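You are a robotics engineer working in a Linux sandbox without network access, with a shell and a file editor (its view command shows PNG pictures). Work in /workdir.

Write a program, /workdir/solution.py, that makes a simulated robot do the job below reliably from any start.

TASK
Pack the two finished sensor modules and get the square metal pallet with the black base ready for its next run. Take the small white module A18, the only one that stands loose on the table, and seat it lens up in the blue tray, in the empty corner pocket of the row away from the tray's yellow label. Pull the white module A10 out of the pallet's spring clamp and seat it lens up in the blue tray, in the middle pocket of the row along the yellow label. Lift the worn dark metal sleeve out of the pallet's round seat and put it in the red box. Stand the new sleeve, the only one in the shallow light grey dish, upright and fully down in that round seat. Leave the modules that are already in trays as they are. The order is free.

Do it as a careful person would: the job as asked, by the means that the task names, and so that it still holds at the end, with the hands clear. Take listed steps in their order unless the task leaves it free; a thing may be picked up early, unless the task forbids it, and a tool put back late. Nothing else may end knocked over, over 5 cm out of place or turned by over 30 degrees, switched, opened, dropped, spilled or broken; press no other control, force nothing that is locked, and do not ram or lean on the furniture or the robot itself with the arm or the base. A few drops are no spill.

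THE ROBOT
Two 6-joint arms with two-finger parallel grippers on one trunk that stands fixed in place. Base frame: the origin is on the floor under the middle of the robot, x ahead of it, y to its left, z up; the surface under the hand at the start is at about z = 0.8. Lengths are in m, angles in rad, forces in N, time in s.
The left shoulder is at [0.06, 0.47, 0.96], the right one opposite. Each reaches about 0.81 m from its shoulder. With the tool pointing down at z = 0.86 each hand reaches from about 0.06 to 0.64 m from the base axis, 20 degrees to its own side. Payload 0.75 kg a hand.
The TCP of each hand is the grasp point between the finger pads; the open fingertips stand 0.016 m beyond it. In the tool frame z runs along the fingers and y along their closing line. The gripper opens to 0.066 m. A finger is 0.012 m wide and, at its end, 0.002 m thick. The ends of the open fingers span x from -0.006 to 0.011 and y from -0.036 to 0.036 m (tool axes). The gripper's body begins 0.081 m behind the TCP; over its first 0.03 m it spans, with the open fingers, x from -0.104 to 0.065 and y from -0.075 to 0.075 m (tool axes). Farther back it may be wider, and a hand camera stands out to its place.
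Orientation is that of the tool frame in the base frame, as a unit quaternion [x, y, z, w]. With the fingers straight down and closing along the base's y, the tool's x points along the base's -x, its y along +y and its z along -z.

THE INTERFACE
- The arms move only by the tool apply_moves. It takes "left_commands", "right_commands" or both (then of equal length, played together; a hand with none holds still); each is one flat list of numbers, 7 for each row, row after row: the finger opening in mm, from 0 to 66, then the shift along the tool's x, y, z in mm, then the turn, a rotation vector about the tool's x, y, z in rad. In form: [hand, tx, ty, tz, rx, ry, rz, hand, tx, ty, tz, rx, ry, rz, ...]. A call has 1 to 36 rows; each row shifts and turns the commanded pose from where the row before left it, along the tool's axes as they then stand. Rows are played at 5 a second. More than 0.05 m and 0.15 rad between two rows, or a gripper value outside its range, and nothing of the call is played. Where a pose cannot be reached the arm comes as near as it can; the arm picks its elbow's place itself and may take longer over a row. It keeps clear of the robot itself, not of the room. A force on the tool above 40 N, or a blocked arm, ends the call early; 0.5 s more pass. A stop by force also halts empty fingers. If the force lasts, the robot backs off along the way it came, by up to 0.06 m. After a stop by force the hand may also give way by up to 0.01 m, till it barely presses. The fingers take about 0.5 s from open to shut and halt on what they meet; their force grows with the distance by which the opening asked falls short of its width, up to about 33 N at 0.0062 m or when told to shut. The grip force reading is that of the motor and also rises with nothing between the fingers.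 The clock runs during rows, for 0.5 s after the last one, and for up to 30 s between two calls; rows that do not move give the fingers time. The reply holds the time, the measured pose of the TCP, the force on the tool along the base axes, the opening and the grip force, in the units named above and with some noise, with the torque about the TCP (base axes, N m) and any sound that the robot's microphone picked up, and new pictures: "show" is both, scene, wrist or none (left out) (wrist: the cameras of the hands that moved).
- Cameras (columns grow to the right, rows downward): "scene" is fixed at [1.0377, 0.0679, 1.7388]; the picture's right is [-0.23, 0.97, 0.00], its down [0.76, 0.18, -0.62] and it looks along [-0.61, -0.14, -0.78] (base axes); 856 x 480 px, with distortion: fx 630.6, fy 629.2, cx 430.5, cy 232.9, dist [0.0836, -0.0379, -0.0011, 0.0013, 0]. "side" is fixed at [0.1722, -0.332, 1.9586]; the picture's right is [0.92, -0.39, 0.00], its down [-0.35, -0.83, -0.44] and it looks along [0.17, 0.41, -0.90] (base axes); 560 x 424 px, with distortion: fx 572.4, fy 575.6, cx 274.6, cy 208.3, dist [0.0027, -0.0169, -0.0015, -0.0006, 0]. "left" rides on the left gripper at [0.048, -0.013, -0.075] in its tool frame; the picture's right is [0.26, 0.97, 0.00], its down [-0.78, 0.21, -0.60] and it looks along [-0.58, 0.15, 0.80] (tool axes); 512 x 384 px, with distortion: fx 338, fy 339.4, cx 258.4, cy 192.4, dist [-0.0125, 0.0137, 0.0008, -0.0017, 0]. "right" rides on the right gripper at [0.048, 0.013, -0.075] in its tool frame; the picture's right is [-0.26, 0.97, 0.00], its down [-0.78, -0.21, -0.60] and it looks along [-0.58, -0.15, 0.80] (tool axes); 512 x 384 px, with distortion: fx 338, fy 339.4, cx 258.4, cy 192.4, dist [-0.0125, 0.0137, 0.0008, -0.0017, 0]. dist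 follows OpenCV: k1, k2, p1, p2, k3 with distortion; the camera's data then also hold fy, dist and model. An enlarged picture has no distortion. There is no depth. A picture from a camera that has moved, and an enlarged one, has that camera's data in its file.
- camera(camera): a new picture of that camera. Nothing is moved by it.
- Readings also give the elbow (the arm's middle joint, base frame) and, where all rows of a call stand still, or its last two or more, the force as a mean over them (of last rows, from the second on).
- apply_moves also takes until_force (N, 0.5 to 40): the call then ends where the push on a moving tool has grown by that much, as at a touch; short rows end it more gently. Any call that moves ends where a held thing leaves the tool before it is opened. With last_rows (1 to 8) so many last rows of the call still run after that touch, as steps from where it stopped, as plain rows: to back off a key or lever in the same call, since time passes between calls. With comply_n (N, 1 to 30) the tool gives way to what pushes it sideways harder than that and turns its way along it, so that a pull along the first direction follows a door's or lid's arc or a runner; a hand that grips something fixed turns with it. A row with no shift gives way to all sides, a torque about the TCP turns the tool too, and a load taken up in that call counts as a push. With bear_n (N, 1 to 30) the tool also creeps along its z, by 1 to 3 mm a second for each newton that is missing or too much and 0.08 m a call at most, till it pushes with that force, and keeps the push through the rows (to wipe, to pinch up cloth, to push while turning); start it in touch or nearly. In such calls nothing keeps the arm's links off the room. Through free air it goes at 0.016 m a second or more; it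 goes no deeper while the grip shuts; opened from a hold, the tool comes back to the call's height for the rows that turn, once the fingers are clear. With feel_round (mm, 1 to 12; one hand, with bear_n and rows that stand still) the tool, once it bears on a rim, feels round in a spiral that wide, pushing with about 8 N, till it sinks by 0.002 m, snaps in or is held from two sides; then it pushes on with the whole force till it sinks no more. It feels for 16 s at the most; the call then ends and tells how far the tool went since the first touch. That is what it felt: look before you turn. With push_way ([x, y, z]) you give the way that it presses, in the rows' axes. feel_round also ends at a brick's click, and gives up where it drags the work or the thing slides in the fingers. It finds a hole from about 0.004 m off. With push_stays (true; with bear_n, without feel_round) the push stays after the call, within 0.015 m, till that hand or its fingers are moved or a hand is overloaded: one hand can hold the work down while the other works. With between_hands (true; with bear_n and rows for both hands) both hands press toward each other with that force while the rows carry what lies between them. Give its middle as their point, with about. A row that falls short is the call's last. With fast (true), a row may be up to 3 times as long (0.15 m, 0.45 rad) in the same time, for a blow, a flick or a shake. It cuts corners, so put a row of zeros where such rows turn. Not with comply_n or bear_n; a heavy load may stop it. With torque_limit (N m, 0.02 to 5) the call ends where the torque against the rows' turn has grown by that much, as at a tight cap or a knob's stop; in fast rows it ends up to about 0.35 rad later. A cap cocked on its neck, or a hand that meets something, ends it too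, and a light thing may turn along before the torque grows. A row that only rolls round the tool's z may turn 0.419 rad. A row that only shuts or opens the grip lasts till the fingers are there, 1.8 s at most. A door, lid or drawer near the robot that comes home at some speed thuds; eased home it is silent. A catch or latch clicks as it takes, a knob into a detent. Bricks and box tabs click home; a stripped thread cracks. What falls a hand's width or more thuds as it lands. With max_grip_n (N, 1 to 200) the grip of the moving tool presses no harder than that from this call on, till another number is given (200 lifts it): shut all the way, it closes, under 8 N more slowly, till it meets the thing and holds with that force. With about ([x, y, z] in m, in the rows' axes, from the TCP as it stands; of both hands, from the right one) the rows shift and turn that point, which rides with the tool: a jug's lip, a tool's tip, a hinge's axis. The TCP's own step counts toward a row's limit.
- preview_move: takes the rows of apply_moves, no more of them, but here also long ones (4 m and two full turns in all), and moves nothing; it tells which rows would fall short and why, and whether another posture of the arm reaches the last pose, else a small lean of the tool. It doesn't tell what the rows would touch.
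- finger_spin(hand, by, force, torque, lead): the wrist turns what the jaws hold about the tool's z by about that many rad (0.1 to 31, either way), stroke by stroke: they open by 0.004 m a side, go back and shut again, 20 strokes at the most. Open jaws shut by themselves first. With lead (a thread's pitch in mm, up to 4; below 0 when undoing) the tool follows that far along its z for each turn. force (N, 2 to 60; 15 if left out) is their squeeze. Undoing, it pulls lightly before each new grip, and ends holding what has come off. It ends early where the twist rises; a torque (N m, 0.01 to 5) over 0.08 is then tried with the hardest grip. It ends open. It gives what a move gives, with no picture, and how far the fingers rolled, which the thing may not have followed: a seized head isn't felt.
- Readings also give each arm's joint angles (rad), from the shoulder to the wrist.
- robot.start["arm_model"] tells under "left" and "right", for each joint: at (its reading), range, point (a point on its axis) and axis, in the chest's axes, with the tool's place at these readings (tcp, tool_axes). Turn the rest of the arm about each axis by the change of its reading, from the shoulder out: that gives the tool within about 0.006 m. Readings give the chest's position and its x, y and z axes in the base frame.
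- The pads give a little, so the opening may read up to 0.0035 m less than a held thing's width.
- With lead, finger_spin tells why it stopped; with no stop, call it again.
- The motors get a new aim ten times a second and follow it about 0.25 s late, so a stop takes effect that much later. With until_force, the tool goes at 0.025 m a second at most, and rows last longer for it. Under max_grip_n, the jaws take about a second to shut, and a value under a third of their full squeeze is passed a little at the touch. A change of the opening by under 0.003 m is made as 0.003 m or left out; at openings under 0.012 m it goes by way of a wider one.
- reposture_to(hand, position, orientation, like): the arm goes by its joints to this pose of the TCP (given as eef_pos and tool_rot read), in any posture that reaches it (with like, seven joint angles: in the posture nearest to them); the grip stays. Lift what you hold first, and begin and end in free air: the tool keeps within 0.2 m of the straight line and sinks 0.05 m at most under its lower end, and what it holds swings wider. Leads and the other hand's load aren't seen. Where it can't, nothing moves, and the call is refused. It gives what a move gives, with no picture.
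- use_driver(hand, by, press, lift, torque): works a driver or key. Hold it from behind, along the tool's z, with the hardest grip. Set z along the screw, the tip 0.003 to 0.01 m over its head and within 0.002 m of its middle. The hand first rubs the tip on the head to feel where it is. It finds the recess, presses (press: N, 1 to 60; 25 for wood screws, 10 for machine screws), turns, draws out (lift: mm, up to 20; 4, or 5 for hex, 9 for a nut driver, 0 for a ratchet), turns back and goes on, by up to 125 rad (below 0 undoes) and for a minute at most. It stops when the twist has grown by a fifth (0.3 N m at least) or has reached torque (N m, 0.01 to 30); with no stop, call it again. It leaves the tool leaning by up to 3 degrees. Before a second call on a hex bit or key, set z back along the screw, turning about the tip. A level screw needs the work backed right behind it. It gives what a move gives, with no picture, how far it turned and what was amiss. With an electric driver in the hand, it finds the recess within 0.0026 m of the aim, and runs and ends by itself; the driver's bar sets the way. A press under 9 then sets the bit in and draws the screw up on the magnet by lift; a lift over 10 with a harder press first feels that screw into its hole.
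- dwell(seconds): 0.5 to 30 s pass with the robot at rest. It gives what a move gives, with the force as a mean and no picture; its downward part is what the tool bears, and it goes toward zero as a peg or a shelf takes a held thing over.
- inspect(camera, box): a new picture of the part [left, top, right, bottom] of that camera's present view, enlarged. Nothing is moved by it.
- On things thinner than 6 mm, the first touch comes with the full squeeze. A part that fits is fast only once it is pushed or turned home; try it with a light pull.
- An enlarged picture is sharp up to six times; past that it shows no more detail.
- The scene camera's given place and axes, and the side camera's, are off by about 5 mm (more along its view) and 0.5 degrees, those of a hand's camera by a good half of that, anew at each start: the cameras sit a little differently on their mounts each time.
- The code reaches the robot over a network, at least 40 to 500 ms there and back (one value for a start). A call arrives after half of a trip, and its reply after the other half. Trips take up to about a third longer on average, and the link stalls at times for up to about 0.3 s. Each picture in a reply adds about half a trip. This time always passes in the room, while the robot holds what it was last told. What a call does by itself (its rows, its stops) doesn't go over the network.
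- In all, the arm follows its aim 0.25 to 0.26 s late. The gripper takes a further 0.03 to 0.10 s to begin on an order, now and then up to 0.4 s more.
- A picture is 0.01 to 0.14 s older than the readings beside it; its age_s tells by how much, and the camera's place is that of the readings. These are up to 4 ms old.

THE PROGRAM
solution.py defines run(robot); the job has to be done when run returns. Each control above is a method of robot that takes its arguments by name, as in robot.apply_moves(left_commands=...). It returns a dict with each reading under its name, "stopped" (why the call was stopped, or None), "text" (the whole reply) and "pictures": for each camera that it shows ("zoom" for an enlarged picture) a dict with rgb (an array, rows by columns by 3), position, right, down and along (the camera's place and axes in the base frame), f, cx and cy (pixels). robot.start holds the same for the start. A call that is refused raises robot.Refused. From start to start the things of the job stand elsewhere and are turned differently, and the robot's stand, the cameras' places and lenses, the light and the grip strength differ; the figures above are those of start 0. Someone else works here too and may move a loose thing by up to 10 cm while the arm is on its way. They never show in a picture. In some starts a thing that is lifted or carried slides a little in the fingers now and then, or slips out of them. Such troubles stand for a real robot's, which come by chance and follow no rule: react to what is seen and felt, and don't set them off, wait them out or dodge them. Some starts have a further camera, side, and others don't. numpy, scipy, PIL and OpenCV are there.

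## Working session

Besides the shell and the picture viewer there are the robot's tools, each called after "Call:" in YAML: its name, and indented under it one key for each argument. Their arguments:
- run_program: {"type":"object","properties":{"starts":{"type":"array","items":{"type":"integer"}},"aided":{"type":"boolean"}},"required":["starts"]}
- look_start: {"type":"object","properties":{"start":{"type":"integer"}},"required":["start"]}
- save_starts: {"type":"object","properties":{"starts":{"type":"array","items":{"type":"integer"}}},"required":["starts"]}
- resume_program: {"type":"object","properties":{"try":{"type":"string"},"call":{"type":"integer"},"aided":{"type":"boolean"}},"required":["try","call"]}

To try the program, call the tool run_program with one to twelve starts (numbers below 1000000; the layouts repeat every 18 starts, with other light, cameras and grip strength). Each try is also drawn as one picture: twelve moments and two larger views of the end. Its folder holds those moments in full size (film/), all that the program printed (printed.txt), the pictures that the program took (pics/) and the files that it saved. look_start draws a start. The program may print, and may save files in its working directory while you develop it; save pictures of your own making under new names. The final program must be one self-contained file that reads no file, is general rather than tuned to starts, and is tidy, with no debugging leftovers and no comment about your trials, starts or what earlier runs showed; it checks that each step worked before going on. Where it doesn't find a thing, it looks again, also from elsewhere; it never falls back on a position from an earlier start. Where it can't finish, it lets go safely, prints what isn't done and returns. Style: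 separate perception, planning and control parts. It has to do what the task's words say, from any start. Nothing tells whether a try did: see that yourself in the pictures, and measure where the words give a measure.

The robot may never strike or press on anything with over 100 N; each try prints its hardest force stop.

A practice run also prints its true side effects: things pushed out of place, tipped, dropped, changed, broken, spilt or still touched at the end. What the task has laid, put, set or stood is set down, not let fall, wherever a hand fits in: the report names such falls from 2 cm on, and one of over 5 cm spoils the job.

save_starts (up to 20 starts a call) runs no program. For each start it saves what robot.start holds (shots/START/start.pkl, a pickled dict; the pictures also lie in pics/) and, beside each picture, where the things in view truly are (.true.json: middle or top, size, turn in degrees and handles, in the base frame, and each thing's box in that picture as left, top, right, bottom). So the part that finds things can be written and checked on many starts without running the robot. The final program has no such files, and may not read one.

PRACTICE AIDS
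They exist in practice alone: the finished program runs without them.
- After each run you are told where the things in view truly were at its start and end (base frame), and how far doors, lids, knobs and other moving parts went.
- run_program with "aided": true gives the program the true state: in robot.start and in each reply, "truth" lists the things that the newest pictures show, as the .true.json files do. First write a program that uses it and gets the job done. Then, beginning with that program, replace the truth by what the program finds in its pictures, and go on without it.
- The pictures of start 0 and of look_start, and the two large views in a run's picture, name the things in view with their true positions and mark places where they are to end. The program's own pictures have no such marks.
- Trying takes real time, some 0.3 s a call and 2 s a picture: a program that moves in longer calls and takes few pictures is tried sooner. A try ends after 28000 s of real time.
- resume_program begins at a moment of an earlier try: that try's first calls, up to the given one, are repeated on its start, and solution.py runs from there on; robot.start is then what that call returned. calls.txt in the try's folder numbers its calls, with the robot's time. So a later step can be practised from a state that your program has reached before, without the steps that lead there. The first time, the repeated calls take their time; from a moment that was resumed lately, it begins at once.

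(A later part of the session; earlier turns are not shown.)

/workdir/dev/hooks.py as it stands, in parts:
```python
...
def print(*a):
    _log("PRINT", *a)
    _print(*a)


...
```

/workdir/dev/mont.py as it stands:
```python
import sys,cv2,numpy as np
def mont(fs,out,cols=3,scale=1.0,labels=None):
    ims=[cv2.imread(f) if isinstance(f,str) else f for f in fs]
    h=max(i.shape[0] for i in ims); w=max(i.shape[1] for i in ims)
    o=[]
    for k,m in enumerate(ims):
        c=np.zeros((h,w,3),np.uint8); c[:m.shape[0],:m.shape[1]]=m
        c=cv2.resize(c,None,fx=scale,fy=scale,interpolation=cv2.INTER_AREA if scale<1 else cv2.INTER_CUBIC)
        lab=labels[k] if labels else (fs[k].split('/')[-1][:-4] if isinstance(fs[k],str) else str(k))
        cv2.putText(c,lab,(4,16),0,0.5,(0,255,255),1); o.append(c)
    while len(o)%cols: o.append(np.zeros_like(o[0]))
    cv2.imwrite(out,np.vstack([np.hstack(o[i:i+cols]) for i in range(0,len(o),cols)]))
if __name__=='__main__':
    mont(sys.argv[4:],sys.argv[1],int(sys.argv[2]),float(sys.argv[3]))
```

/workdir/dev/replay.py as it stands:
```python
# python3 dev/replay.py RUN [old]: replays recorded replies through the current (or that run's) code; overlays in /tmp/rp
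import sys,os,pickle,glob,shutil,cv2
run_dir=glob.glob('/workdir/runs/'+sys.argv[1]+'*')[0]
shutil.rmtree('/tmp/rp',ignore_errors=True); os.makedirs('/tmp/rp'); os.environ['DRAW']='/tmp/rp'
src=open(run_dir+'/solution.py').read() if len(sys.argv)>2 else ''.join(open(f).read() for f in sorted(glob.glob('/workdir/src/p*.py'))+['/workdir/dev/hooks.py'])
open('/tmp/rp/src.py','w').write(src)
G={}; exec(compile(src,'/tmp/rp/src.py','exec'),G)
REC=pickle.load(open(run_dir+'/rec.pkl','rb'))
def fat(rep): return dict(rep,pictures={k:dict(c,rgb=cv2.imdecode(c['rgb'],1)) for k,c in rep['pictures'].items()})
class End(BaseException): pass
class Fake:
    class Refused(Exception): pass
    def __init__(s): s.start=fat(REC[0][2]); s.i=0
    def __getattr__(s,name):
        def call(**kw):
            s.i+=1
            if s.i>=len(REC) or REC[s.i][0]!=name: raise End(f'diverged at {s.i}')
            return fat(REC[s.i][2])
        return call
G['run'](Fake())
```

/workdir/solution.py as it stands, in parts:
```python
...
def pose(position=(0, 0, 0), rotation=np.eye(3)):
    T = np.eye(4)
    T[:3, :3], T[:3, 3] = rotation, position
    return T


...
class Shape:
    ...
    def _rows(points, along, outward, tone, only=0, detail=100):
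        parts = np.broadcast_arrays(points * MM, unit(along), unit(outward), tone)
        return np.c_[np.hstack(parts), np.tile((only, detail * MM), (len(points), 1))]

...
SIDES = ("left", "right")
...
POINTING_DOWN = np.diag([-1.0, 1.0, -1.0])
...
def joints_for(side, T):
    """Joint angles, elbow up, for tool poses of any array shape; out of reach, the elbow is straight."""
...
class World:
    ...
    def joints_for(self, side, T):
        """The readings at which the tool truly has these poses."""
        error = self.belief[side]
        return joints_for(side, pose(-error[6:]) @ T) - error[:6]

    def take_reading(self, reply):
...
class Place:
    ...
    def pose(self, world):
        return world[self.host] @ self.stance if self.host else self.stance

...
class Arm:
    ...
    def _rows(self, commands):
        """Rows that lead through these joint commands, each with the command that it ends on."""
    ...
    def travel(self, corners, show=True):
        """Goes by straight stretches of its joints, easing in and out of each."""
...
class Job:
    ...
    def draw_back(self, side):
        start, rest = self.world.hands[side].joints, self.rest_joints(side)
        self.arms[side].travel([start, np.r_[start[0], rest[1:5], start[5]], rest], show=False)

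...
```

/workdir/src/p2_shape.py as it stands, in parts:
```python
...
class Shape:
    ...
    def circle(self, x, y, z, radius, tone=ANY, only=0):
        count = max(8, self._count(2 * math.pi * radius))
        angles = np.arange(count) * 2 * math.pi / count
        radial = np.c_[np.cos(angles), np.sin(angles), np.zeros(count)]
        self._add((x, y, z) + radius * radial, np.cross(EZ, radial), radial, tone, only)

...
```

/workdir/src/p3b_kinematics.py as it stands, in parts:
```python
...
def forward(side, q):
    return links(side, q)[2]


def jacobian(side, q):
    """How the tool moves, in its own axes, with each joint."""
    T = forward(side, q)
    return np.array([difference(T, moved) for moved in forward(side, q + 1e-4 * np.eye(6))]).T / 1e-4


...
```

```bash
cd /workdir && cut -c1-220 runs/007_start12/log.txt | grep -v '^ *File\|^    ' | head -170; python3 dev/replay.py 007 >/dev/null; ls /tmp/rp
```

```text
[1] move l t=5 rows 20 open 66.0 F [-4.1  0.1 -1.5]
[1]   dq [ -42 -633  447    0  172  391] miss [ 3.8 13.8 -9.8  0.2  4.1 -2. ] mm [-2.8  0.3  0.1]
[2] move r t=13 rows 36 open 66.0 F [7.9 4.8 8.7]
[3] move r t=14 rows 1 open 66.0 F [-1.5  0.6 -2.3]
[3]   dq [ -534 -1085  1157    -5   -86  -969] miss [ 17.   19.7 -12.  -12.3   8.2  16. ] mm [-2.2 -2.4  0.8]
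[4]   search scene r113 [('0.54', 274, 130), ('0.25', 318, 129), ('0.21', 312, -53)]
[5]   try sc [274.3 130.4] sc 0.62 n 700 sh 1.00
[5]   obs sc pallet sc 0.62 n 700 sh 1.00 inn [-0.9  0.1  3.9  0.3  0.6 -0.1]
[5]   search scene r104 [('0.48', 287, -71), ('0.41', 288, -71), ('0.16', 197, -497)]
[6]   try sc [287.5 -70.7] sc 0.46 n 700 sh 1.00
[6]   obs sc tray sc 0.46 n 700 sh 1.00 inn [ 2.  -0.9 -0.1  0.  -0.  -0.1]
[6]   search scene r68 [('0.71', 396, 353), ('0.71', 396, 353), ('0.38', 566, 191)]
[7]   try sc [396.2 353.3] sc 0.56 n 268 sh 1.00
[7]   obs sc box sc 0.56 n 268 sh 1.00 inn [-2.4  1.4  3.9  0.6  0.2 -0.3]
[7]   search scene r68 [('0.53', 474, 180), ('0.03', 401, -283), ('-0.05', 573, 138)]
[8]   try sc [473.6 179.6] sc 0.70 n 264 sh 1.00
[8]   obs sc dish sc 0.70 n 264 sh 1.00 inn [-0.2 -0.6 -1.4  0.   0.4  0.1]
[8]   search scene r135 [('0.27', 469, -172), ('0.23', 472, -171), ('0.12', 360, -248)]
[9]   try sc [ 469.4 -172.3] sc 0.23 n 300 sh 0.60
[10]   try sc [ 471.8 -171. ] sc 0.24 n 298 sh 0.62
[11]   obs sc tray sc 0.45 n 700 sh 1.00 inn [ 0.  -0.   0.1 -0.1 -0.   0. ]
[12]   search scene r7 [('0.81', 477, 179), ('0.07', 452, 220), ('0.05', 513, 224)]
[12]   obs sc new sc 0.81 n 117 sh 1.00 inn [-0.4  0.1  0.  -0.  -0.  -0. ]
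[13]   search scene r20 [('0.37', 412, 3), ('0.14', 418, 4), ('0.07', 417, 0)]
[13]   obs sc A18 sc 0.38 n 330 sh 1.00 inn [-0.6  0.1  0.  -0.   0.   0. ]
[14]   obs si pallet sc 0.56 n 700 sh 1.00 inn [ 3.9  0.3  2.9  0.1 -0.8  0.1]
[14]   obs si tray sc 0.54 n 266 sh 1.00 inn [ 0.7 -0.3 -2.4  0.3  0.   0.1]
[14]   obs si dish sc 0.26 n 264 sh 1.00 inn [0. 0. 0. 0. 0. 0.]
[14]   search side r135 [('0.54', 494, -162), ('0.54', 494, -162), ('0.45', 494, -165)]
[15]   try si [ 493.9 -162.5] sc 0.65 n 317 sh 0.69
[15]   obs si post sc 0.65 n 317 sh 0.69 inn [ 2.9 -2.5 -1.2 -0.5  0.6  0.3]
[16]   cal left 0.72 [ 0.6 -2.   1.5  0.   0.1  0. ]
[16]   obs le pallet sc 0.51 n 246 sh 0.31 inn [-24.6  23.9  -2.4   2.1   0.8  -4.2]
[16]   obs le box sc 0.75 n 241 sh 1.00 inn [-3.9 -1.8 -4.6 -0.5 -0.4  0.4]
[16]   obs le dish sc 0.39 n 192 sh 0.73 inn [-1.2  3.  -3.9  1.2 -0.9 -0.5]
[17]   cal right 0.69 [ 5.2 -1.   1.8  0.1  0.1  0.3]
[17]   obs ri tray sc 0.58 n 81 sh 0.30 inn [  0.1 -15.5 -15.9  -2.3  -0.7   1.8]
[17]   obs ri post sc 0.55 n 373 sh 0.76 inn [ 1.3  6.1 -1.3  0.5 -1.4  0.3]
[17] SURVEY {'pallet': (280, 128, -1), 'tray': (288, -72, -1), 'box': (392, 354, 3), 'dish': (475, 181, 93), (1, 1): (315, -19, -91), 'new': (476, 181, 0), 'A18': (410, 5, 11), 'post': (497, -160, -1), 'A10': (250, 125, 
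[17] PLAN worn left w 15 tilt 0 to box [392.5 354.4 803.3] yaw 18
[18] move l t=78 rows 2 open 28.1 F [-0.8 -1.4  2.3]
[19] move l t=82 rows 19 open 28.1 F [-1.6  1.8 -2. ]
[19]   dq [-512  669 -250   27 -374 -344] miss [  0.3 -14.    9.5 -16.2   0.6  11. ] mm [ 4.1 -0.5 -2.9]
[19]   obs le pallet sc 0.61 n 270 sh 0.40 inn [ 8.3  1.9 -4.8  0.1 -0.1  0.1]
[19]   obs le tray sc 0.44 n 134 sh 0.15 inn [ 0.  -0.1 -0.   0.   0.   0. ]
[19]   obs le box sc 0.60 n 25 sh 0.09 inn [-0.1  0.1  0.2  0.  -0.   0. ]
[19]   obs le dish sc 0.67 n 87 sh 0.33 inn [-0.1 -0.4 -0.2  0.1 -0.  -0.1]
[19]   obs le worn sc 0.82 n 57 sh 0.77 inn [-0.5  0.1 -0.2  0.1  0.8  0. ]
[20] move l t=86 rows 8 open 28.1 F [-2.1  1.9  2.2]
[20]   dq [  23   49   59  -24 -101   36] miss [-1.8  2.   7.7  0.4 -0.2  2.2] mm [ 2.  -1.5  2.9]
[20]   obs le pallet sc 0.63 n 260 sh 0.38 inn [ 0.3  0.6  0.4  0.  -0.  -0. ]
[20]   obs le worn sc 0.75 n 58 sh 0.77 inn [ 0.1  0.  -0.1  0.   0.9  0. ]
[21] move l t=88 rows 5 open 28.1 F [-8.6 10.8 -3.9]
[21]   dq [  7  10  -5 -12  16  16] miss [-3.3  0.9 -2.9  3.5 -5.1 -1.2] mm [-0.6  1.9 -0.4]
[21]   obs le pallet sc 0.64 n 269 sh 0.39 inn [ 0.1  0.   0.  -0.   0.  -0. ]
[21]   obs le worn sc 0.81 n 58 sh 0.77 inn [-0.1  0.1 -0.1 -0.   0.5  0. ]
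[21] STEER 2 miss [-1.3  1.8 -0.3]
[22] move l t=91 rows 8 open 28.1 F [-4.1  5.3  1.7]
[22]   dq [  0  46  45  -6 -94   8] miss [-0.2  2.4  3.1 -2.4 -5.7  3.3] mm [0.5 0.3 1.8]
[22]   obs le pallet sc 0.63 n 235 sh 0.34 inn [ 0.1 -0.   0.4 -0.   0.1  0. ]
[22]   obs le worn sc 0.40 n 99 sh 0.85 inn [-0.2 -1.2  0.1 -2.6  0.8 -0. ]
[22] STEER 1 miss [0.2 0.3 1.4]
[23] move l t=94 rows 6 open 28.1 F [-1.9  1.8  1.9]
[23]   dq [ 18  15  51 -49 -91  46] miss [ 1.4 -1.3  3.3 -4.4 -2.4  2.1] mm [ 0.5 -0.3  0.3]
[23]   obs le pallet sc 0.60 n 200 sh 0.29 inn [ 0.1  0.4  0.1  0.   0.  -0. ]
[23]   obs le worn sc 0.40 n 98 sh 0.84 inn [ 0.3 -0.1  0.1 -0.3 -0.3  0.1]
[23] STEER 1 miss [ 0.1 -0.6  0. ]
[24] move l t=96 rows 2 open 13.8 F [ 0.8 -1.4  4.7]
[25] move l t=99 rows 10 open 13.8 F [ 4.4 -6.  -3.3]
[25]   dq [  0 -53 -49   4 102  -8] miss [ -1.7 -24.7   1.2   2.1  -1.4  -3.5] mm [-0.6  1.2 -9.7]
[25]   held worn sc 0.28 n 98 sh 0.84 inn [-0.1 -0.3  0.1 -0.  -1.1 -0. ]
[25] PLAN worn left w 14 tilt 1 to box [391.4 353.5 803.3] yaw 19
[26] move l t=104 rows 18 open 13.8 F [-2.1 -0.2 -4.6]
[26]   dq [ 567 -100  264   70 -157  206] miss [ -3.2 -13.4  -5.3  11.4   4.3 -15.7] mm [-2.6 -0.  -6. ]
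[26]   held worn sc 0.32 n 97 sh 0.83 inn [-0.1  0.1 -0.   0.2  0.2  0. ]
[26]   obs le box sc 0.76 n 97 sh 0.36 inn [-1.9  0.8  3.4 -0.1 -0.1  0. ]
[27] move l t=106 rows 6 open 13.8 F [-3.3  3.1  2. ]
[27]   dq [ -2  27  36   9 -84 -12] miss [-3.7 11.6  6.2  3.7 -4.7 -1.4] mm [ 2.9 -0.2  5.5]
[27]   held worn sc 0.32 n 98 sh 0.84 inn [ 0.   0.   0.   0.1  0.3 -0. ]
[27]   obs le box sc 0.77 n 86 sh 0.32 inn [-0.1  0.4 -0.2 -0.1 -0.  -0. ]
[28] move l t=108 rows 5 open 13.8 F [-4.4  2.5  0.7]
[28]   dq [ -3   7  13   4 -14  -1] miss [ 0.8  7.3 -2.8  2.4  4.9 -0.6] mm [ 0.5 -0.9  1.9]
[28]   held worn sc 0.29 n 98 sh 0.84 inn [ 0.   0.  -0.1  0.1  0.2 -0. ]
[28]   obs le box sc 0.77 n 78 sh 0.29 inn [-0.1 -0.  -0.2 -0.1 -0.  -0. ]
[29] move l t=110 rows 5 open 13.8 F [-9.5  4.3 -1.5]
[29]   dq [ 1  5  1  2 -1  0] miss [-1.1  4.4 -6.1  2.   2.9 -0.1] mm [-1.2  0.5  0.2]
[29]   held worn sc 0.31 n 98 sh 0.84 inn [-0.  -0.   0.   0.   0.1 -0. ]
[29]   obs le box sc 0.72 n 116 sh 0.43 inn [-0.2  0.1 -0.2 -0.1  0.   0.2]
[29] STEER 3 miss [-1.   0.3  0.4]
[30] move l t=113 rows 6 open 13.8 F [-5.   0.8  0.3]
[30]   dq [  0  25   6   0 -32   0] miss [ 0.   4.6 -1.   5.5  2.5 -7.1] mm [ 0.4 -1.   1.4]
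[30]   held worn sc 0.20 n 97 sh 0.83 inn [-0. -0.  0.  0.  0. -0.]
[30]   held worn sc 0.20 n 97 sh 0.83 inn [-0.  -0.   0.  -0.1  0.1 -0. ]
[30] Traceback (most recent call last):
<run_path>.Trouble: worn is not seen in the hand

[30] cpu 64
005_pallet.jpg
006_tray.jpg
007_box.jpg
008_dish.jpg
011_tray.jpg
012_new.jpg
013_A18.jpg
014_dish.jpg
014_pallet.jpg
014_tray.jpg
015_post.jpg
016_box.jpg
016_dish.jpg
016_pallet.jpg
017_post.jpg
017_tray.jpg
019_box.jpg
019_dish.jpg
019_pallet.jpg
019_tray.jpg
019_worn.jpg
020_pallet.jpg
020_worn.jpg
021_pallet.jpg
021_worn.jpg
022_pallet.jpg
022_worn.jpg
023_pallet.jpg
023_worn.jpg
025_held.jpg
026_box.jpg
026_held.jpg
027_box.jpg
027_held.jpg
028_box.jpg
028_held.jpg
029_box.jpg
029_held.jpg
030_held.jpg
log.txt
src.py
```

```bash
cd /workdir && cat > dev/crop.py <<'E'
# python3 dev/crop.py cols scale x0,y0,x1,y1 names...   (from /tmp/rp) -> v/a.png
import sys,cv2,glob
sys.path.insert(0,'/workdir/dev')
from mont import mont
x0,y0,x1,y1=map(int,sys.argv[3].split(','))
fs=[f for n in sys.argv[4:] for f in sorted(glob.glob(f'/tmp/rp/{n}*.jpg'))]
mont([cv2.imread(f)[y0:y1,x0:x1] for f in fs],'/workdir/v/a.png',int(sys.argv[1]),float(sys.argv[2]),[f.split('/')[-1][:-4] for f in fs])
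E
python3 dev/crop.py 3 1 260,150,760,550 021_worn 022_worn 023_worn 025_held 028_held 030_held
```

```text
(no output)
```

View /workdir/v/a.png

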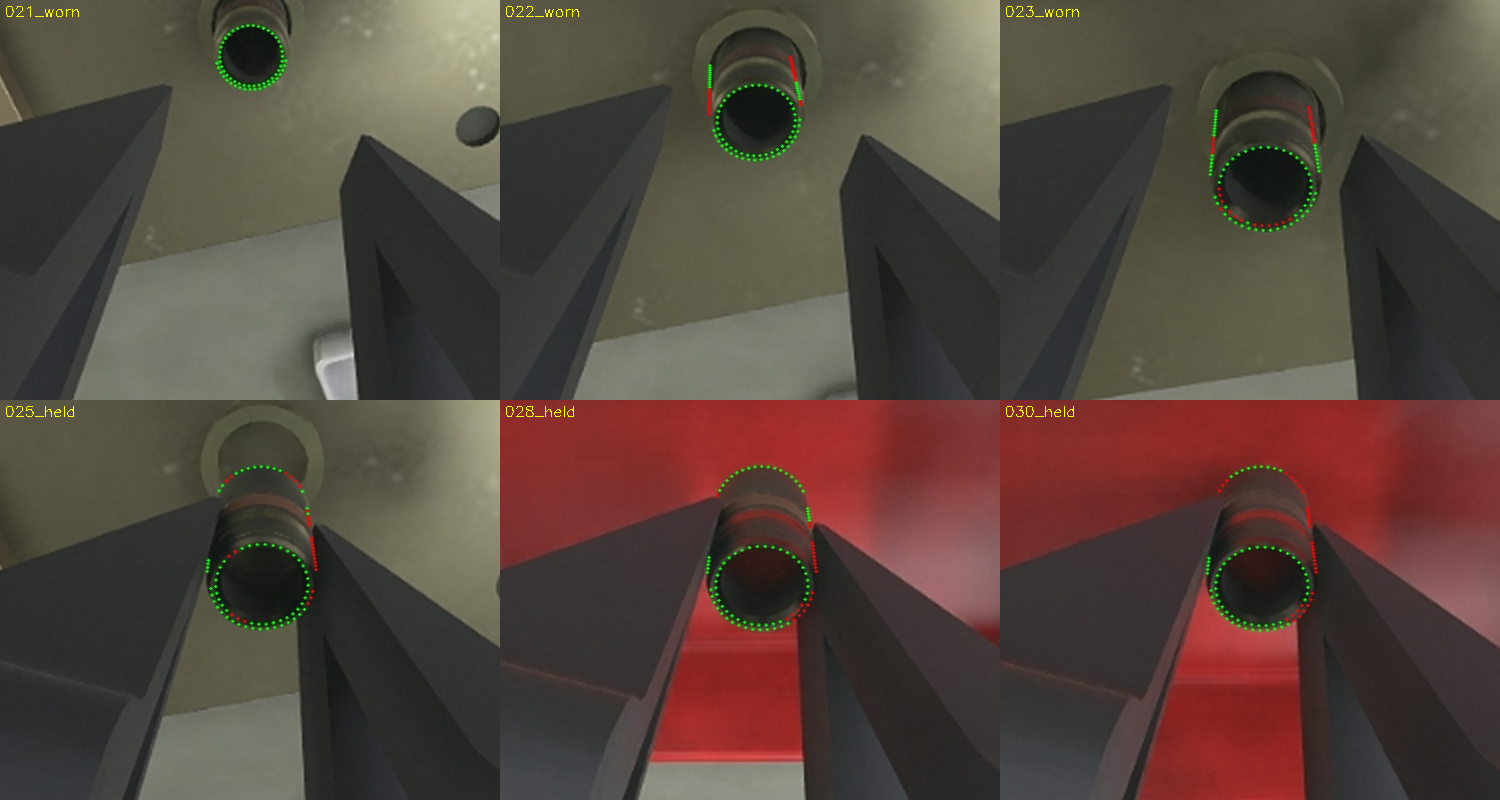

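```bash
cd /workdir && cat > dev/x1.py <<'E'

def run(robot):
    import pickle,time
    job=Job(robot); rng=np.random.default_rng(1); out=[]
    for side in SIDES: job.draw_back(side)
    for side,P in (('left',(0.40,0.25,0.97)),('left',(0.6,0.3,1.0)),('right',(0.33,-0.3,0.97))):
        a=job.arms[side]; q0=joints_for(side,pose(P,POINTING_DOWN))
        a.travel([a.hand.joints,q0],show=False)
        for k in range(36):
            u=q0+np.clip(a.command-q0+rng.choice([-1,1],6)*rng.choice([2,5,10,20,40],6)*1e-3,-.06,.06)
            for j in range(3):
                rows=a._rows([u]); r=robot.apply_moves(**{side+'_commands':[float(n) for row,_ in rows for n in row]}); a.command=u; job.world.take_reading(r)
                out.append(dict(side=side,P=P,k=k,j=j,u=u,q=a.hand.joints.copy(),t=r['time'],F=r[side+'_wrist_force'],M=r[side+'_torque'],rows=len(rows)))
                if j==1 and k%3==0: time.sleep(2)
    pickle.dump(out,open('x1.pkl','wb'))
E
cat src/p*.py dev/x1.py > solution.py
```

```text
(no output)
```

Call:
run_program:
  starts: [12,2]
  aided: true

```text
start 12: the program ran to its end; ended at 424 s after 330 calls; force stops 0; side effects: none; picture: runs/008_start12/film.png
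truly, at the start (base frame, m): sensor module middle [0.411, 0.008, 0.814], turned 11.0 degrees; blue module tray back right pocket top [0.316, -0.124, 0.805], turned -90.0 degrees; sensor module middle [0.249, 0.126, 0.872], turned -90.0 degrees; blue module tray front middle pocket top [0.262, -0.07, 0.805], turned -90.0 degrees; worn lens sleeve middle [0.3, 0.142, 0.858], turned -90.0 degrees; red reject box middle [0.389, 0.359, 0.817], turned 4.0 degrees; lens sleeve middle [0.474, 0.185, 0.815], turned -90.0 degrees; round pallet seat top [0.3, 0.142, 0.847], turned -90.0 degrees; pressure knob middle [0.535, 0.37, 0.866], turned to 0.0 degrees (shut -90.0, open 45.0); sensor module middle [0.316, -0.016, 0.819], turned -90.0 degrees; blue module tray middle [0.289, -0.07, 0.807], turned -90.0 degrees; nest jaw middle [0.259, 0.095, 0.852], slid to 0.0004 (shut 0.0, open 0.006); air valve lever middle [0.535, 0.471, 0.865], turned to 0.0 degrees (shut 0.0, open 90.0); sleeve dish middle [0.474, 0.185, 0.808], turned -86.0 degrees; workpiece pallet middle [0.279, 0.13, 0.835], turned -90.0 degrees; hex key middle [0.579, 0.17, 0.802], turned -78.0 degrees
truly, at the end (base frame, m): sensor module middle [0.411, 0.008, 0.814], turned 11.0 degrees; blue module tray back right pocket top [0.316, -0.124, 0.805], turned -90.0 degrees; sensor module middle [0.249, 0.126, 0.872], turned -90.0 degrees; blue module tray front middle pocket top [0.262, -0.07, 0.805], turned -90.0 degrees; worn lens sleeve middle [0.3, 0.142, 0.858], turned -90.0 degrees; red reject box middle [0.389, 0.359, 0.817], turned 4.0 degrees; lens sleeve middle [0.474, 0.185, 0.815], turned -90.0 degrees; round pallet seat top [0.3, 0.142, 0.847], turned -90.0 degrees; pressure knob middle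 [0.535, 0.37, 0.866], turned to 0.0 degrees (shut -90.0, open 45.0); hex key middle [0.579, 0.17, 0.802], turned -78.0 degrees; sensor module middle [0.477, -0.323, 0.819], turned -89.0 degrees; sensor module middle [0.476, -0.269, 0.819], turned -89.0 degrees; sleeve dish middle [0.474, 0.185, 0.808], turned -86.0 degrees; sensor module middle [0.478, -0.377, 0.819], turned -89.0 degrees; black module tray middle [0.504, -0.322, 0.807], turned -89.0 degrees; air valve lever middle [0.535, 0.471, 0.865], turned to 0.0 degrees (shut 0.0, open 90.0)
truly, parts that move: pressure knob turns from -90 (shut) to 45 (open) degrees: 0 at the start, 0 to 0 on the way, 0 at the end; nest jaw slides from 0 (shut) to 6 (open) mm: 0.4 at the start, 0.4 to 0.4 on the way, 0.4 at the end; air valve lever turns from 0 (shut) to 90 (open) degrees: 0 at the start, 0 to 0 on the way, 0 at the end; alcohol dispenser dish slides from 0 (shut) to 5 (open) mm: -0 at the start, -0 to -0 on the way, -0 at the end

start 2: the program ran to its end; ended at 354 s after 330 calls; force stops 0; side effects: none; picture: runs/008_start2/film.png
truly, at the start (base frame, m): sensor module middle [0.517, -0.031, 0.814], turned 176.0 degrees; blue module tray back right pocket top [0.369, -0.124, 0.805], turned -90.0 degrees; sensor module middle [0.302, 0.126, 0.872], turned -90.0 degrees; blue module tray front middle pocket top [0.315, -0.07, 0.805], turned -90.0 degrees; worn lens sleeve middle [0.353, 0.142, 0.858], turned -90.0 degrees; red reject box middle [0.418, 0.42, 0.817], turned 123.0 degrees; lens sleeve middle [0.527, 0.185, 0.815], turned -90.0 degrees; round pallet seat top [0.353, 0.142, 0.847], turned -90.0 degrees; sensor module middle [0.369, -0.016, 0.819], turned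 -90.0 degrees; nest jaw middle [0.312, 0.095, 0.852], slid to 0.0004 (shut 0.0, open 0.006); blue module tray middle [0.342, -0.07, 0.807], turned -90.0 degrees; workpiece pallet middle [0.332, 0.13, 0.835], turned -90.0 degrees; sensor module middle [0.529, -0.269, 0.819], turned -88.0 degrees; sleeve dish middle [0.527, 0.185, 0.808], turned -86.0 degrees; sensor module middle [0.583, -0.267, 0.819], turned -88.0 degrees; sensor module middle [0.53, -0.323, 0.819], turned -88.0 degrees
truly, at the end (base frame, m): sensor module middle [0.517, -0.031, 0.814], turned 176.0 degrees; blue module tray back right pocket top [0.369, -0.124, 0.805], turned -90.0 degrees; sensor module middle [0.302, 0.126, 0.872], turned -90.0 degrees; blue module tray front middle pocket top [0.315, -0.07, 0.805], turned -90.0 degrees; worn lens sleeve middle [0.353, 0.142, 0.858], turned -90.0 degrees; red reject box middle [0.418, 0.42, 0.817], turned 123.0 degrees; lens sleeve middle [0.527, 0.185, 0.815], turned -90.0 degrees; round pallet seat top [0.353, 0.142, 0.847], turned -90.0 degrees; pressure knob middle [0.585, 0.37, 0.866], turned to 0.0 degrees (shut -90.0, open 45.0); sleeve dish middle [0.527, 0.185, 0.808], turned -86.0 degrees; hex key middle [0.632, 0.17, 0.802], turned -78.0 degrees; sensor module middle [0.53, -0.323, 0.819], turned -88.0 degrees; sensor module middle [0.529, -0.269, 0.819], turned -88.0 degrees; air valve lever middle [0.585, 0.471, 0.865], turned to 0.0 degrees (shut 0.0, open 90.0); sensor module middle [0.531, -0.377, 0.819], turned -88.0 degrees; black module tray middle [0.557, -0.322, 0.807], turned -88.0 degrees
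truly, parts that move: nest jaw slides from 0 (shut) to 6 (open) mm: 0.4 at the start, 0.4 to 0.4 on the way, 0.4 at the end; trim dial turns from -90 (shut) to 90 (open) degrees: 0 at the start, 0 to 0 on the way, 0 at the end; pressure knob turns from -90 (shut) to 45 (open) degrees: 0 at the start, 0 to 0 on the way, 0 at the end; store button slides from 0 (shut) to 3 (open) mm: -0 at the start, -0 to -0 on the way, -0 at the end; air valve lever turns from 0 (shut) to 90 (open) degrees: 0 at the start, 0 to 0 on the way, 0 at the end; alcohol dispenser dish slides from 0 (shut) to 5 (open) mm: -0 at the start, -0 to -0 on the way, -0 at the end
```

```bash
cd /workdir && python3 -c "import matplotlib; print(matplotlib.__version__)"; cat > dev/plot.py <<'E'
import cv2,numpy as np
def panel(series,w=500,h=230,title='',xl=None,yl=None):
    im=np.full((h,w,3),255,np.uint8); X=np.concatenate([s[0] for s in series]); Y=np.concatenate([s[1] for s in series])
    xl=xl or (X.min(),X.max()); yl=yl or (Y.min(),Y.max())
    f=lambda x,y:(int(30+(x-xl[0])/(xl[1]-xl[0]+1e-9)*(w-40)),int(h-15-(y-yl[0])/(yl[1]-yl[0]+1e-9)*(h-30)))
    st=10**np.floor(np.log10((yl[1]-yl[0])/2+1e-9)); 
    for y in np.arange(np.ceil(yl[0]/st)*st,yl[1],st): cv2.line(im,f(xl[0],y),f(xl[1],y),(225,)*3 if abs(y)>1e-9 else (120,)*3); cv2.putText(im,'%g'%y,(0,f(0,y)[1]+3),0,.3,(0,0,0))
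    cv2.line(im,f(0,yl[0]),f(0,yl[1]),(120,)*3)
    for x,y,c,line in series:
        p=[f(a,b) for a,b in zip(x,y)]
        if line: cv2.polylines(im,[np.array(p)],False,c,1,cv2.LINE_AA)
        else:
            for q in p: cv2.circle(im,q,2,c,-1,cv2.LINE_AA)
    cv2.putText(im,title+'  x %.3g..%.3g'%xl,(40,11),0,.4,(0,0,0)); return im
def grid(ims,cols,out='/workdir/v/a.png'):
    cv2.imwrite(out,np.vstack([np.hstack(ims[i:i+cols]) for i in range(0,len(ims),cols)]))
E
cat > dev/x1a.py <<'E'
import pickle,sys
from plot import *
D=pickle.load(open(f'../runs/{sys.argv[1]}/x1.pkl','rb')); ims=[]
for j in range(6):
    for b in range(3):
        d=D[b*108:(b+1)*108]; u=np.array([e['u'][j] for e in d])*1000; q=np.array([e['q'][j] for e in d])*1000
        dq=np.diff(q); e=(u-q)[1:]; J=np.array([x['j'] for x in d])[1:]
        ims.append(panel([(dq[J==k],e[J==k],c,0) for k,c in enumerate([(0,0,255),(0,160,0),(255,0,0)])],title=f'joint {j} post {b}: u-q vs dq',xl=(-30,30)))
grid(ims,3)
E
cd dev; python3 x1a.py 008_start12
```

```text
Traceback (most recent call last):
  File "<string>", line 1, in <module>
    import matplotlib; print(matplotlib.__version__)
    ^^^^^^^^^^^^^^^^^
ModuleNotFoundError: No module named 'matplotlib'
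```

View /workdir/v/a.png

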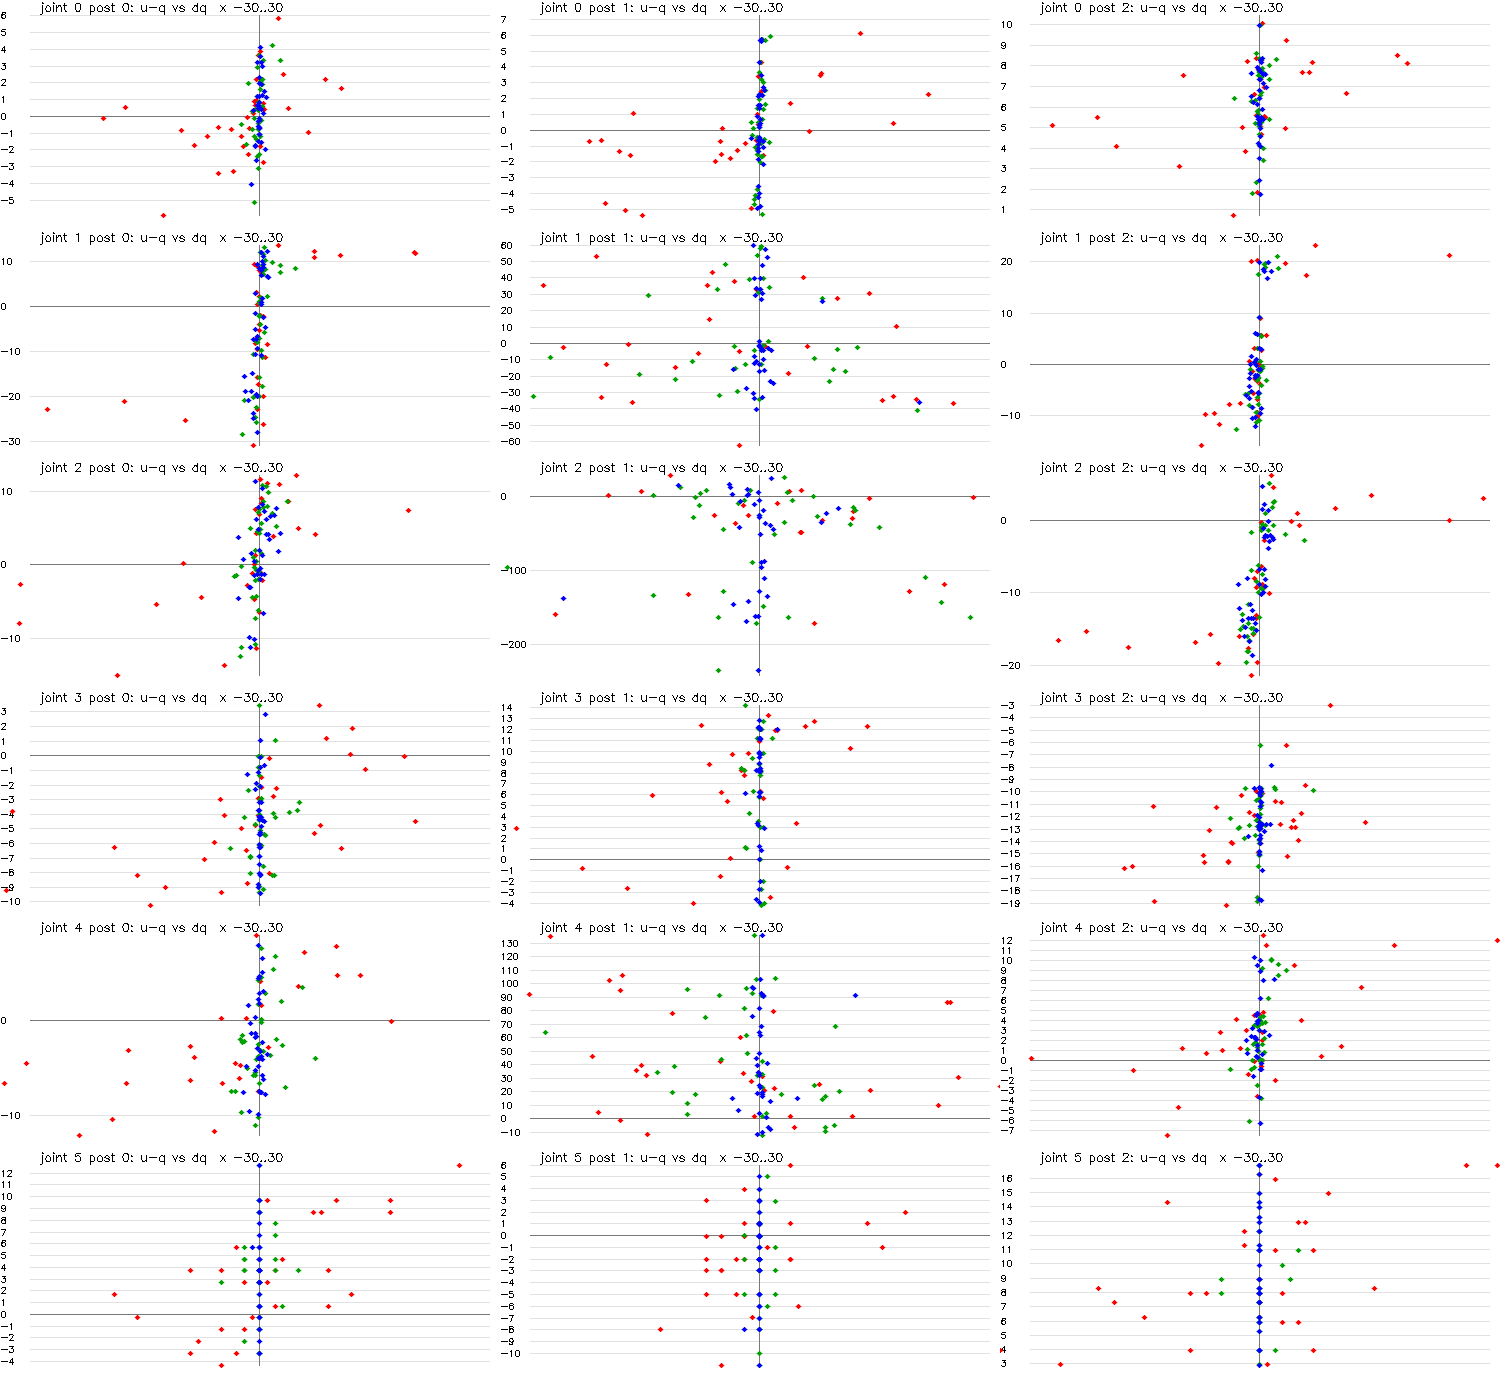

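```bash
cd /workdir/dev && cat > x1b.py <<'E'
from lib import *
from plot import *
D=pickle.load(open(f'../runs/{sys.argv[1]}/x1.pkl','rb')); ims=[]
for b in range(3): print(D[b*108]['u'])
b=int(sys.argv[2]); d=D[b*108:(b+1)*108]
U=np.array([e['u'] for e in d])*1000; Q=np.array([e['q'] for e in d])*1000; t=np.arange(108)
TAU=[]
for e in d:
    T=forward(e['side'],e['q']); J=jacobian(e['side'],e['q']); R=T[:3,:3]
    TAU.append(J.T@np.r_[R.T@e['F'],R.T@e['M']])
TAU=np.array(TAU)
for j in range(6):
    ims.append(panel([(t,U[:,j]-U[0,j],(0,0,255),1),(t,Q[:,j]-U[0,j],(255,0,0),1)],w=600,title=f'joint {j} u red q blue'))
    ims.append(panel([(t,U[:,j]-Q[:,j],(0,0,0),1),(t[::3],(U-Q)[::3,j],(0,0,255),0)],w=600,title='u-q'))
    ims.append(panel([(U[:,j]-Q[:,j],TAU[:,j],(0,0,0),0)],w=300,title='tau vs u-q'))
cv2.imwrite('../v/a.png',np.vstack([np.hstack(ims[i:i+3]) for i in range(0,18,3)]))
E
python3 x1b.py 008_start12 0
```

```text
[-0.612  0.235  1.632  0.005  1.284 -0.584]
[-0.292  0.968  0.203 -0.004  1.97  -0.264]
[ 0.57  -0.084  1.946  0.032  1.255  0.574]
```

View /workdir/v/a.png

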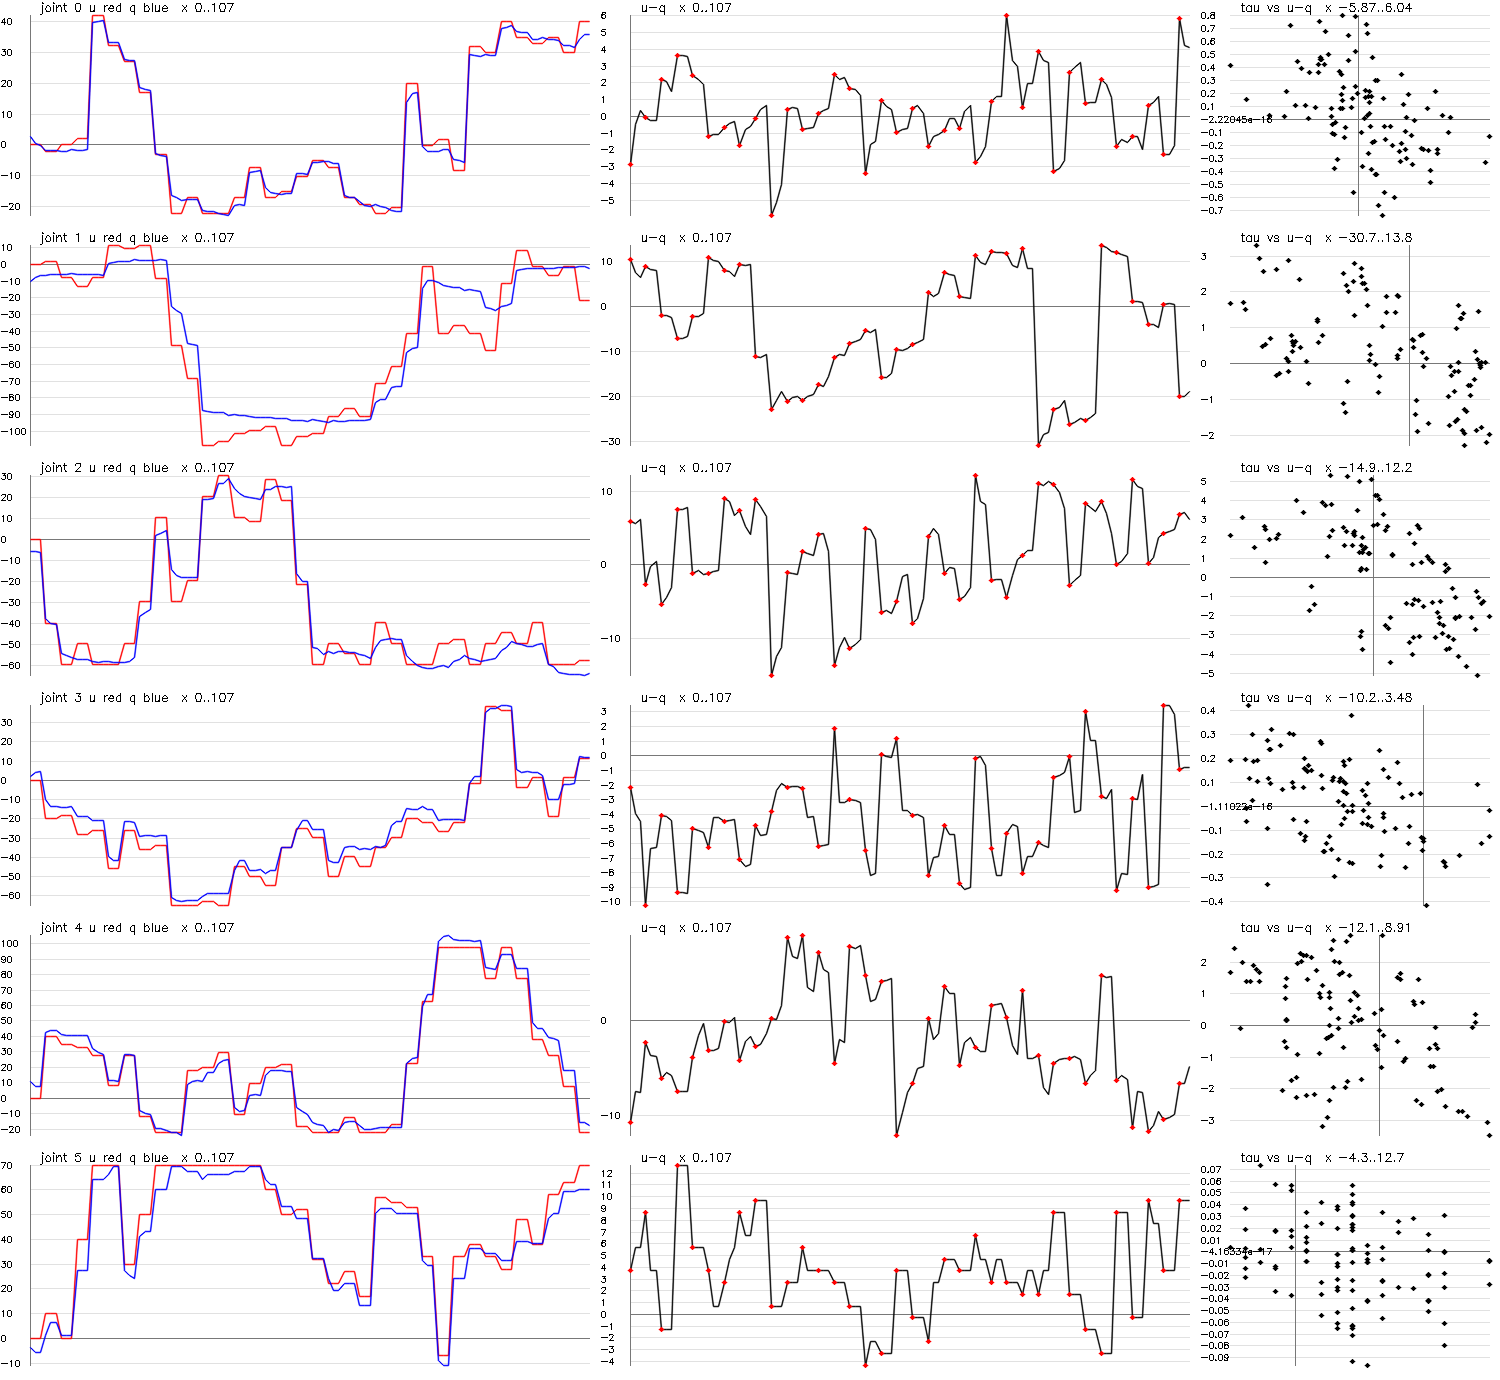

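```bash
cd /workdir/dev && cat > x1c.py <<'E'
from lib import *
np.set_printoptions(precision=2)
for run in ('008_start12','008_start2'):
  D=pickle.load(open(f'../runs/{run}/x1.pkl','rb'))
  for b in (0,2):
    d=D[b*108:(b+1)*108]
    U=np.array([e['u'] for e in d])*1000; Q=np.array([e['q'] for e in d])*1000; E=U-Q
    print(run,b,'mean',E.mean(0),'sd',E.std(0))
    dU=np.diff(U[::3],axis=0); dQ=Q[3::3]-Q[2:-1:3]
    for lab,Ej in (('first',E[3::3]),('last',E[5::3])):
      for j in range(6):
        m=np.abs(dQ[:,j])>3
        if m.sum()<12: print('   ',lab,j,'few',Ej[m,j],np.sign(dQ[m,j])); continue
        s=np.sign(dQ[:,j]); r=[]
        for X in (np.c_[np.ones(35),s],np.c_[np.ones(35),s,dU],np.c_[np.ones(35),s,np.delete(Ej,j,1)]):
            c=np.linalg.lstsq(X[m],Ej[m,j],rcond=None)[0]; r.append('%s sd %.1f'%(c,np.sqrt(((Ej[m,j]-X[m]@c)**2).sum()/(m.sum()-X.shape[1]))))
        print('   ',lab,j,m.sum(),' | '.join(r))
E
python3 x1c.py | grep -v first
```

```text
008_start12 0 mean [ 0.29 -4.34  1.37 -4.29 -2.34  3.5 ] sd [ 2.13 12.75  6.28  3.17  5.07  3.85]
    last 0 18 [0.35 1.18] sd 1.5 | [ 0.23  0.81  0.03  0.02  0.03  0.04  0.   -0.01] sd 1.3 | [-1.66  1.68  0.02  0.03 -0.39  0.05  0.14] sd 1.4
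    last 1 few [ 10.03 -18.84 -19.92 -19.55   9.41  12.03   8.65   8.43 -23.79  11.25] [ 1. -1. -1. -1.  1.  1.  1.  1. -1.  1.]
    last 2 15 [0.55 3.68] sd 4.2 | [ 0.37 -0.58  0.01  0.12  0.15 -0.1   0.02  0.12] sd 3.6 | [-1.72  5.32  0.17  0.15 -0.3  -0.63  0.11] sd 2.7
    last 3 22 [-4.42  1.64] sd 2.8 | [-4.74  0.07 -0.03 -0.04 -0.03  0.1  -0.02 -0.02] sd 2.8 | [-3.67  1.63 -0.57 -0.1   0.03 -0.04 -0.27] sd 2.2
    last 4 26 [-1.91  2.78] sd 4.0 | [-1.74  4.49  0.06  0.03  0.09 -0.01 -0.06  0.07] sd 3.9 | [-0.9   2.96 -0.5  -0.05 -0.37  0.06  0.02] sd 3.9
    last 5 23 [3.84 2.24] sd 3.3 | [ 4.    1.34 -0.    0.02  0.06 -0.05 -0.    0.04] sd 3.3 | [ 1.06  2.08 -0.02  0.01  0.3  -0.38 -0.13] sd 2.5
008_start12 2 mean [  6.24   0.67  -7.78 -12.49   2.74   9.45] sd [1.89 9.72 7.23 2.72 4.12 3.9 ]
    last 0 19 [6.22 0.85] sd 1.5 | [ 6.41 -0.23  0.04  0.05 -0.03 -0.03 -0.03  0.  ] sd 1.3 | [ 4.84  0.91 -0.   -0.16  0.1  -0.15  0.19] sd 1.4
    last 1 few [ 19.88  -8.37  -5.43  -6.65  18.11  18.47  16.68 -12.05 -10.44  -6.02] [ 1. -1. -1. -1.  1.  1.  1. -1. -1. -1.]
    last 2 15 [-7.73  6.25] sd 1.8 | [-7.66  6.48 -0.01  0.06 -0.01 -0.07  0.04  0.05] sd 1.5 | [-12.91   5.99   0.16   0.03  -0.3   -0.03   0.06] sd 2.0
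    last 3 24 [-12.84   1.11] sd 2.3 | [-12.52  -0.32   0.04  -0.02  -0.04   0.15  -0.    -0.02] sd 2.1 | [-9.92  1.01 -0.15  0.03 -0.07 -0.11 -0.24] sd 2.1
    last 4 19 [3.35 2.4 ] sd 3.3 | [ 3.35  0.14  0.02 -0.03  0.02  0.02  0.14  0.06] sd 3.2 | [ 0.17  2.16 -0.1  -0.13 -0.23 -0.22 -0.09] sd 3.2
    last 5 23 [9.43 1.8 ] sd 3.7 | [ 9.31 -0.88 -0.04 -0.07  0.01 -0.02 -0.07  0.13] sd 3.0 | [-2.11  2.4   0.89 -0.09  0.01 -0.52 -0.2 ] sd 3.5
008_start2 0 mean [ 0.56 -7.97 -1.27  3.18 -0.65  0.25] sd [ 2.46 12.78  7.39  3.18  5.58  2.88]
    last 0 16 [1.09 1.18] sd 2.0 | [ 1.21  1.77 -0.02 -0.01  0.   -0.08  0.01 -0.04] sd 1.6 | [ 2.5   2.18  0.03 -0.1  -0.5   0.06  0.16] sd 1.0
    last 1 12 [-8.7  16.37] sd 2.3 | [-8.65 18.41  0.01 -0.09 -0.04 -0.02  0.01 -0.01] sd 2.5 | [-8.06 16.74 -0.37 -0.21 -0.16  0.16 -0.41] sd 1.6
    last 2 16 [-1.24  4.11] sd 5.6 | [-0.26  2.89 -0.21  0.04 -0.02  0.27  0.13  0.08] sd 5.9 | [-2.27  3.87 -0.63 -0.04 -0.08 -0.79  0.43] sd 4.0
    last 3 25 [3.18 1.61] sd 3.0 | [ 3.15  1.66  0.14 -0.01  0.04 -0.04 -0.04 -0.05] sd 2.7 | [ 2.66  1.49 -0.02 -0.04 -0.11 -0.08 -0.53] sd 2.7
    last 4 28 [0.15 2.13] sd 5.1 | [ 0.13  4.05 -0.02 -0.06  0.01 -0.08 -0.09 -0.04] sd 5.4 | [-0.7   3.06 -0.17 -0.08 -0.46 -0.1  -0.09] sd 4.5
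    last 5 24 [-0.17  0.22] sd 3.2 | [-0.62 -2.26 -0.05  0.02 -0.03  0.01  0.02  0.15] sd 2.9 | [ 0.97  0.43  0.4   0.03  0.04 -0.36 -0.13] sd 3.0
008_start2 2 mean [  4.68  -2.82  -3.09 -11.81   1.05   8.16] sd [3.63 9.71 7.86 2.83 3.85 4.59]
    last 0 20 [4.92 2.09] sd 3.3 | [ 4.71 -0.48  0.14 -0.04 -0.06  0.08  0.01  0.06] sd 2.4 | [-2.74  2.29  0.02 -0.03 -0.32  0.16  0.45] sd 2.5
    last 1 12 [ 3.15 13.85] sd 3.2 | [ 2.14 15.48  0.04  0.07  0.04 -0.17  0.21  0.04] sd 2.0 | [-6.92 14.27  0.19 -0.04 -0.39  0.51  0.38] sd 3.3
    last 2 17 [-3.24  6.51] sd 4.2 | [-1.92  4.83  0.12 -0.09  0.07 -0.    0.18 -0.05] sd 3.1 | [-2.01  6.08  0.44 -0.1   0.06 -0.61 -0.23] sd 3.9
    last 3 21 [-11.44   1.17] sd 2.6 | [-11.6    0.21  -0.03   0.03   0.01   0.08   0.     0.  ] sd 2.9 | [-7.35  1.13 -0.47  0.08  0.2   0.1  -0.21] sd 2.0
    last 4 22 [1.01 1.6 ] sd 3.4 | [ 1.22 -0.33 -0.02 -0.   -0.03  0.09  0.1   0.  ] sd 3.3 | [ 6.12  1.61 -0.04 -0.04 -0.24  0.64  0.2 ] sd 2.9
    last 5 28 [8.56 1.53] sd 4.6 | [ 7.9  -2.37  0.03  0.02  0.04 -0.09 -0.01  0.18] sd 4.1 | [-0.51  1.82  0.58 -0.01  0.18 -0.5   0.5 ] sd 3.8
```

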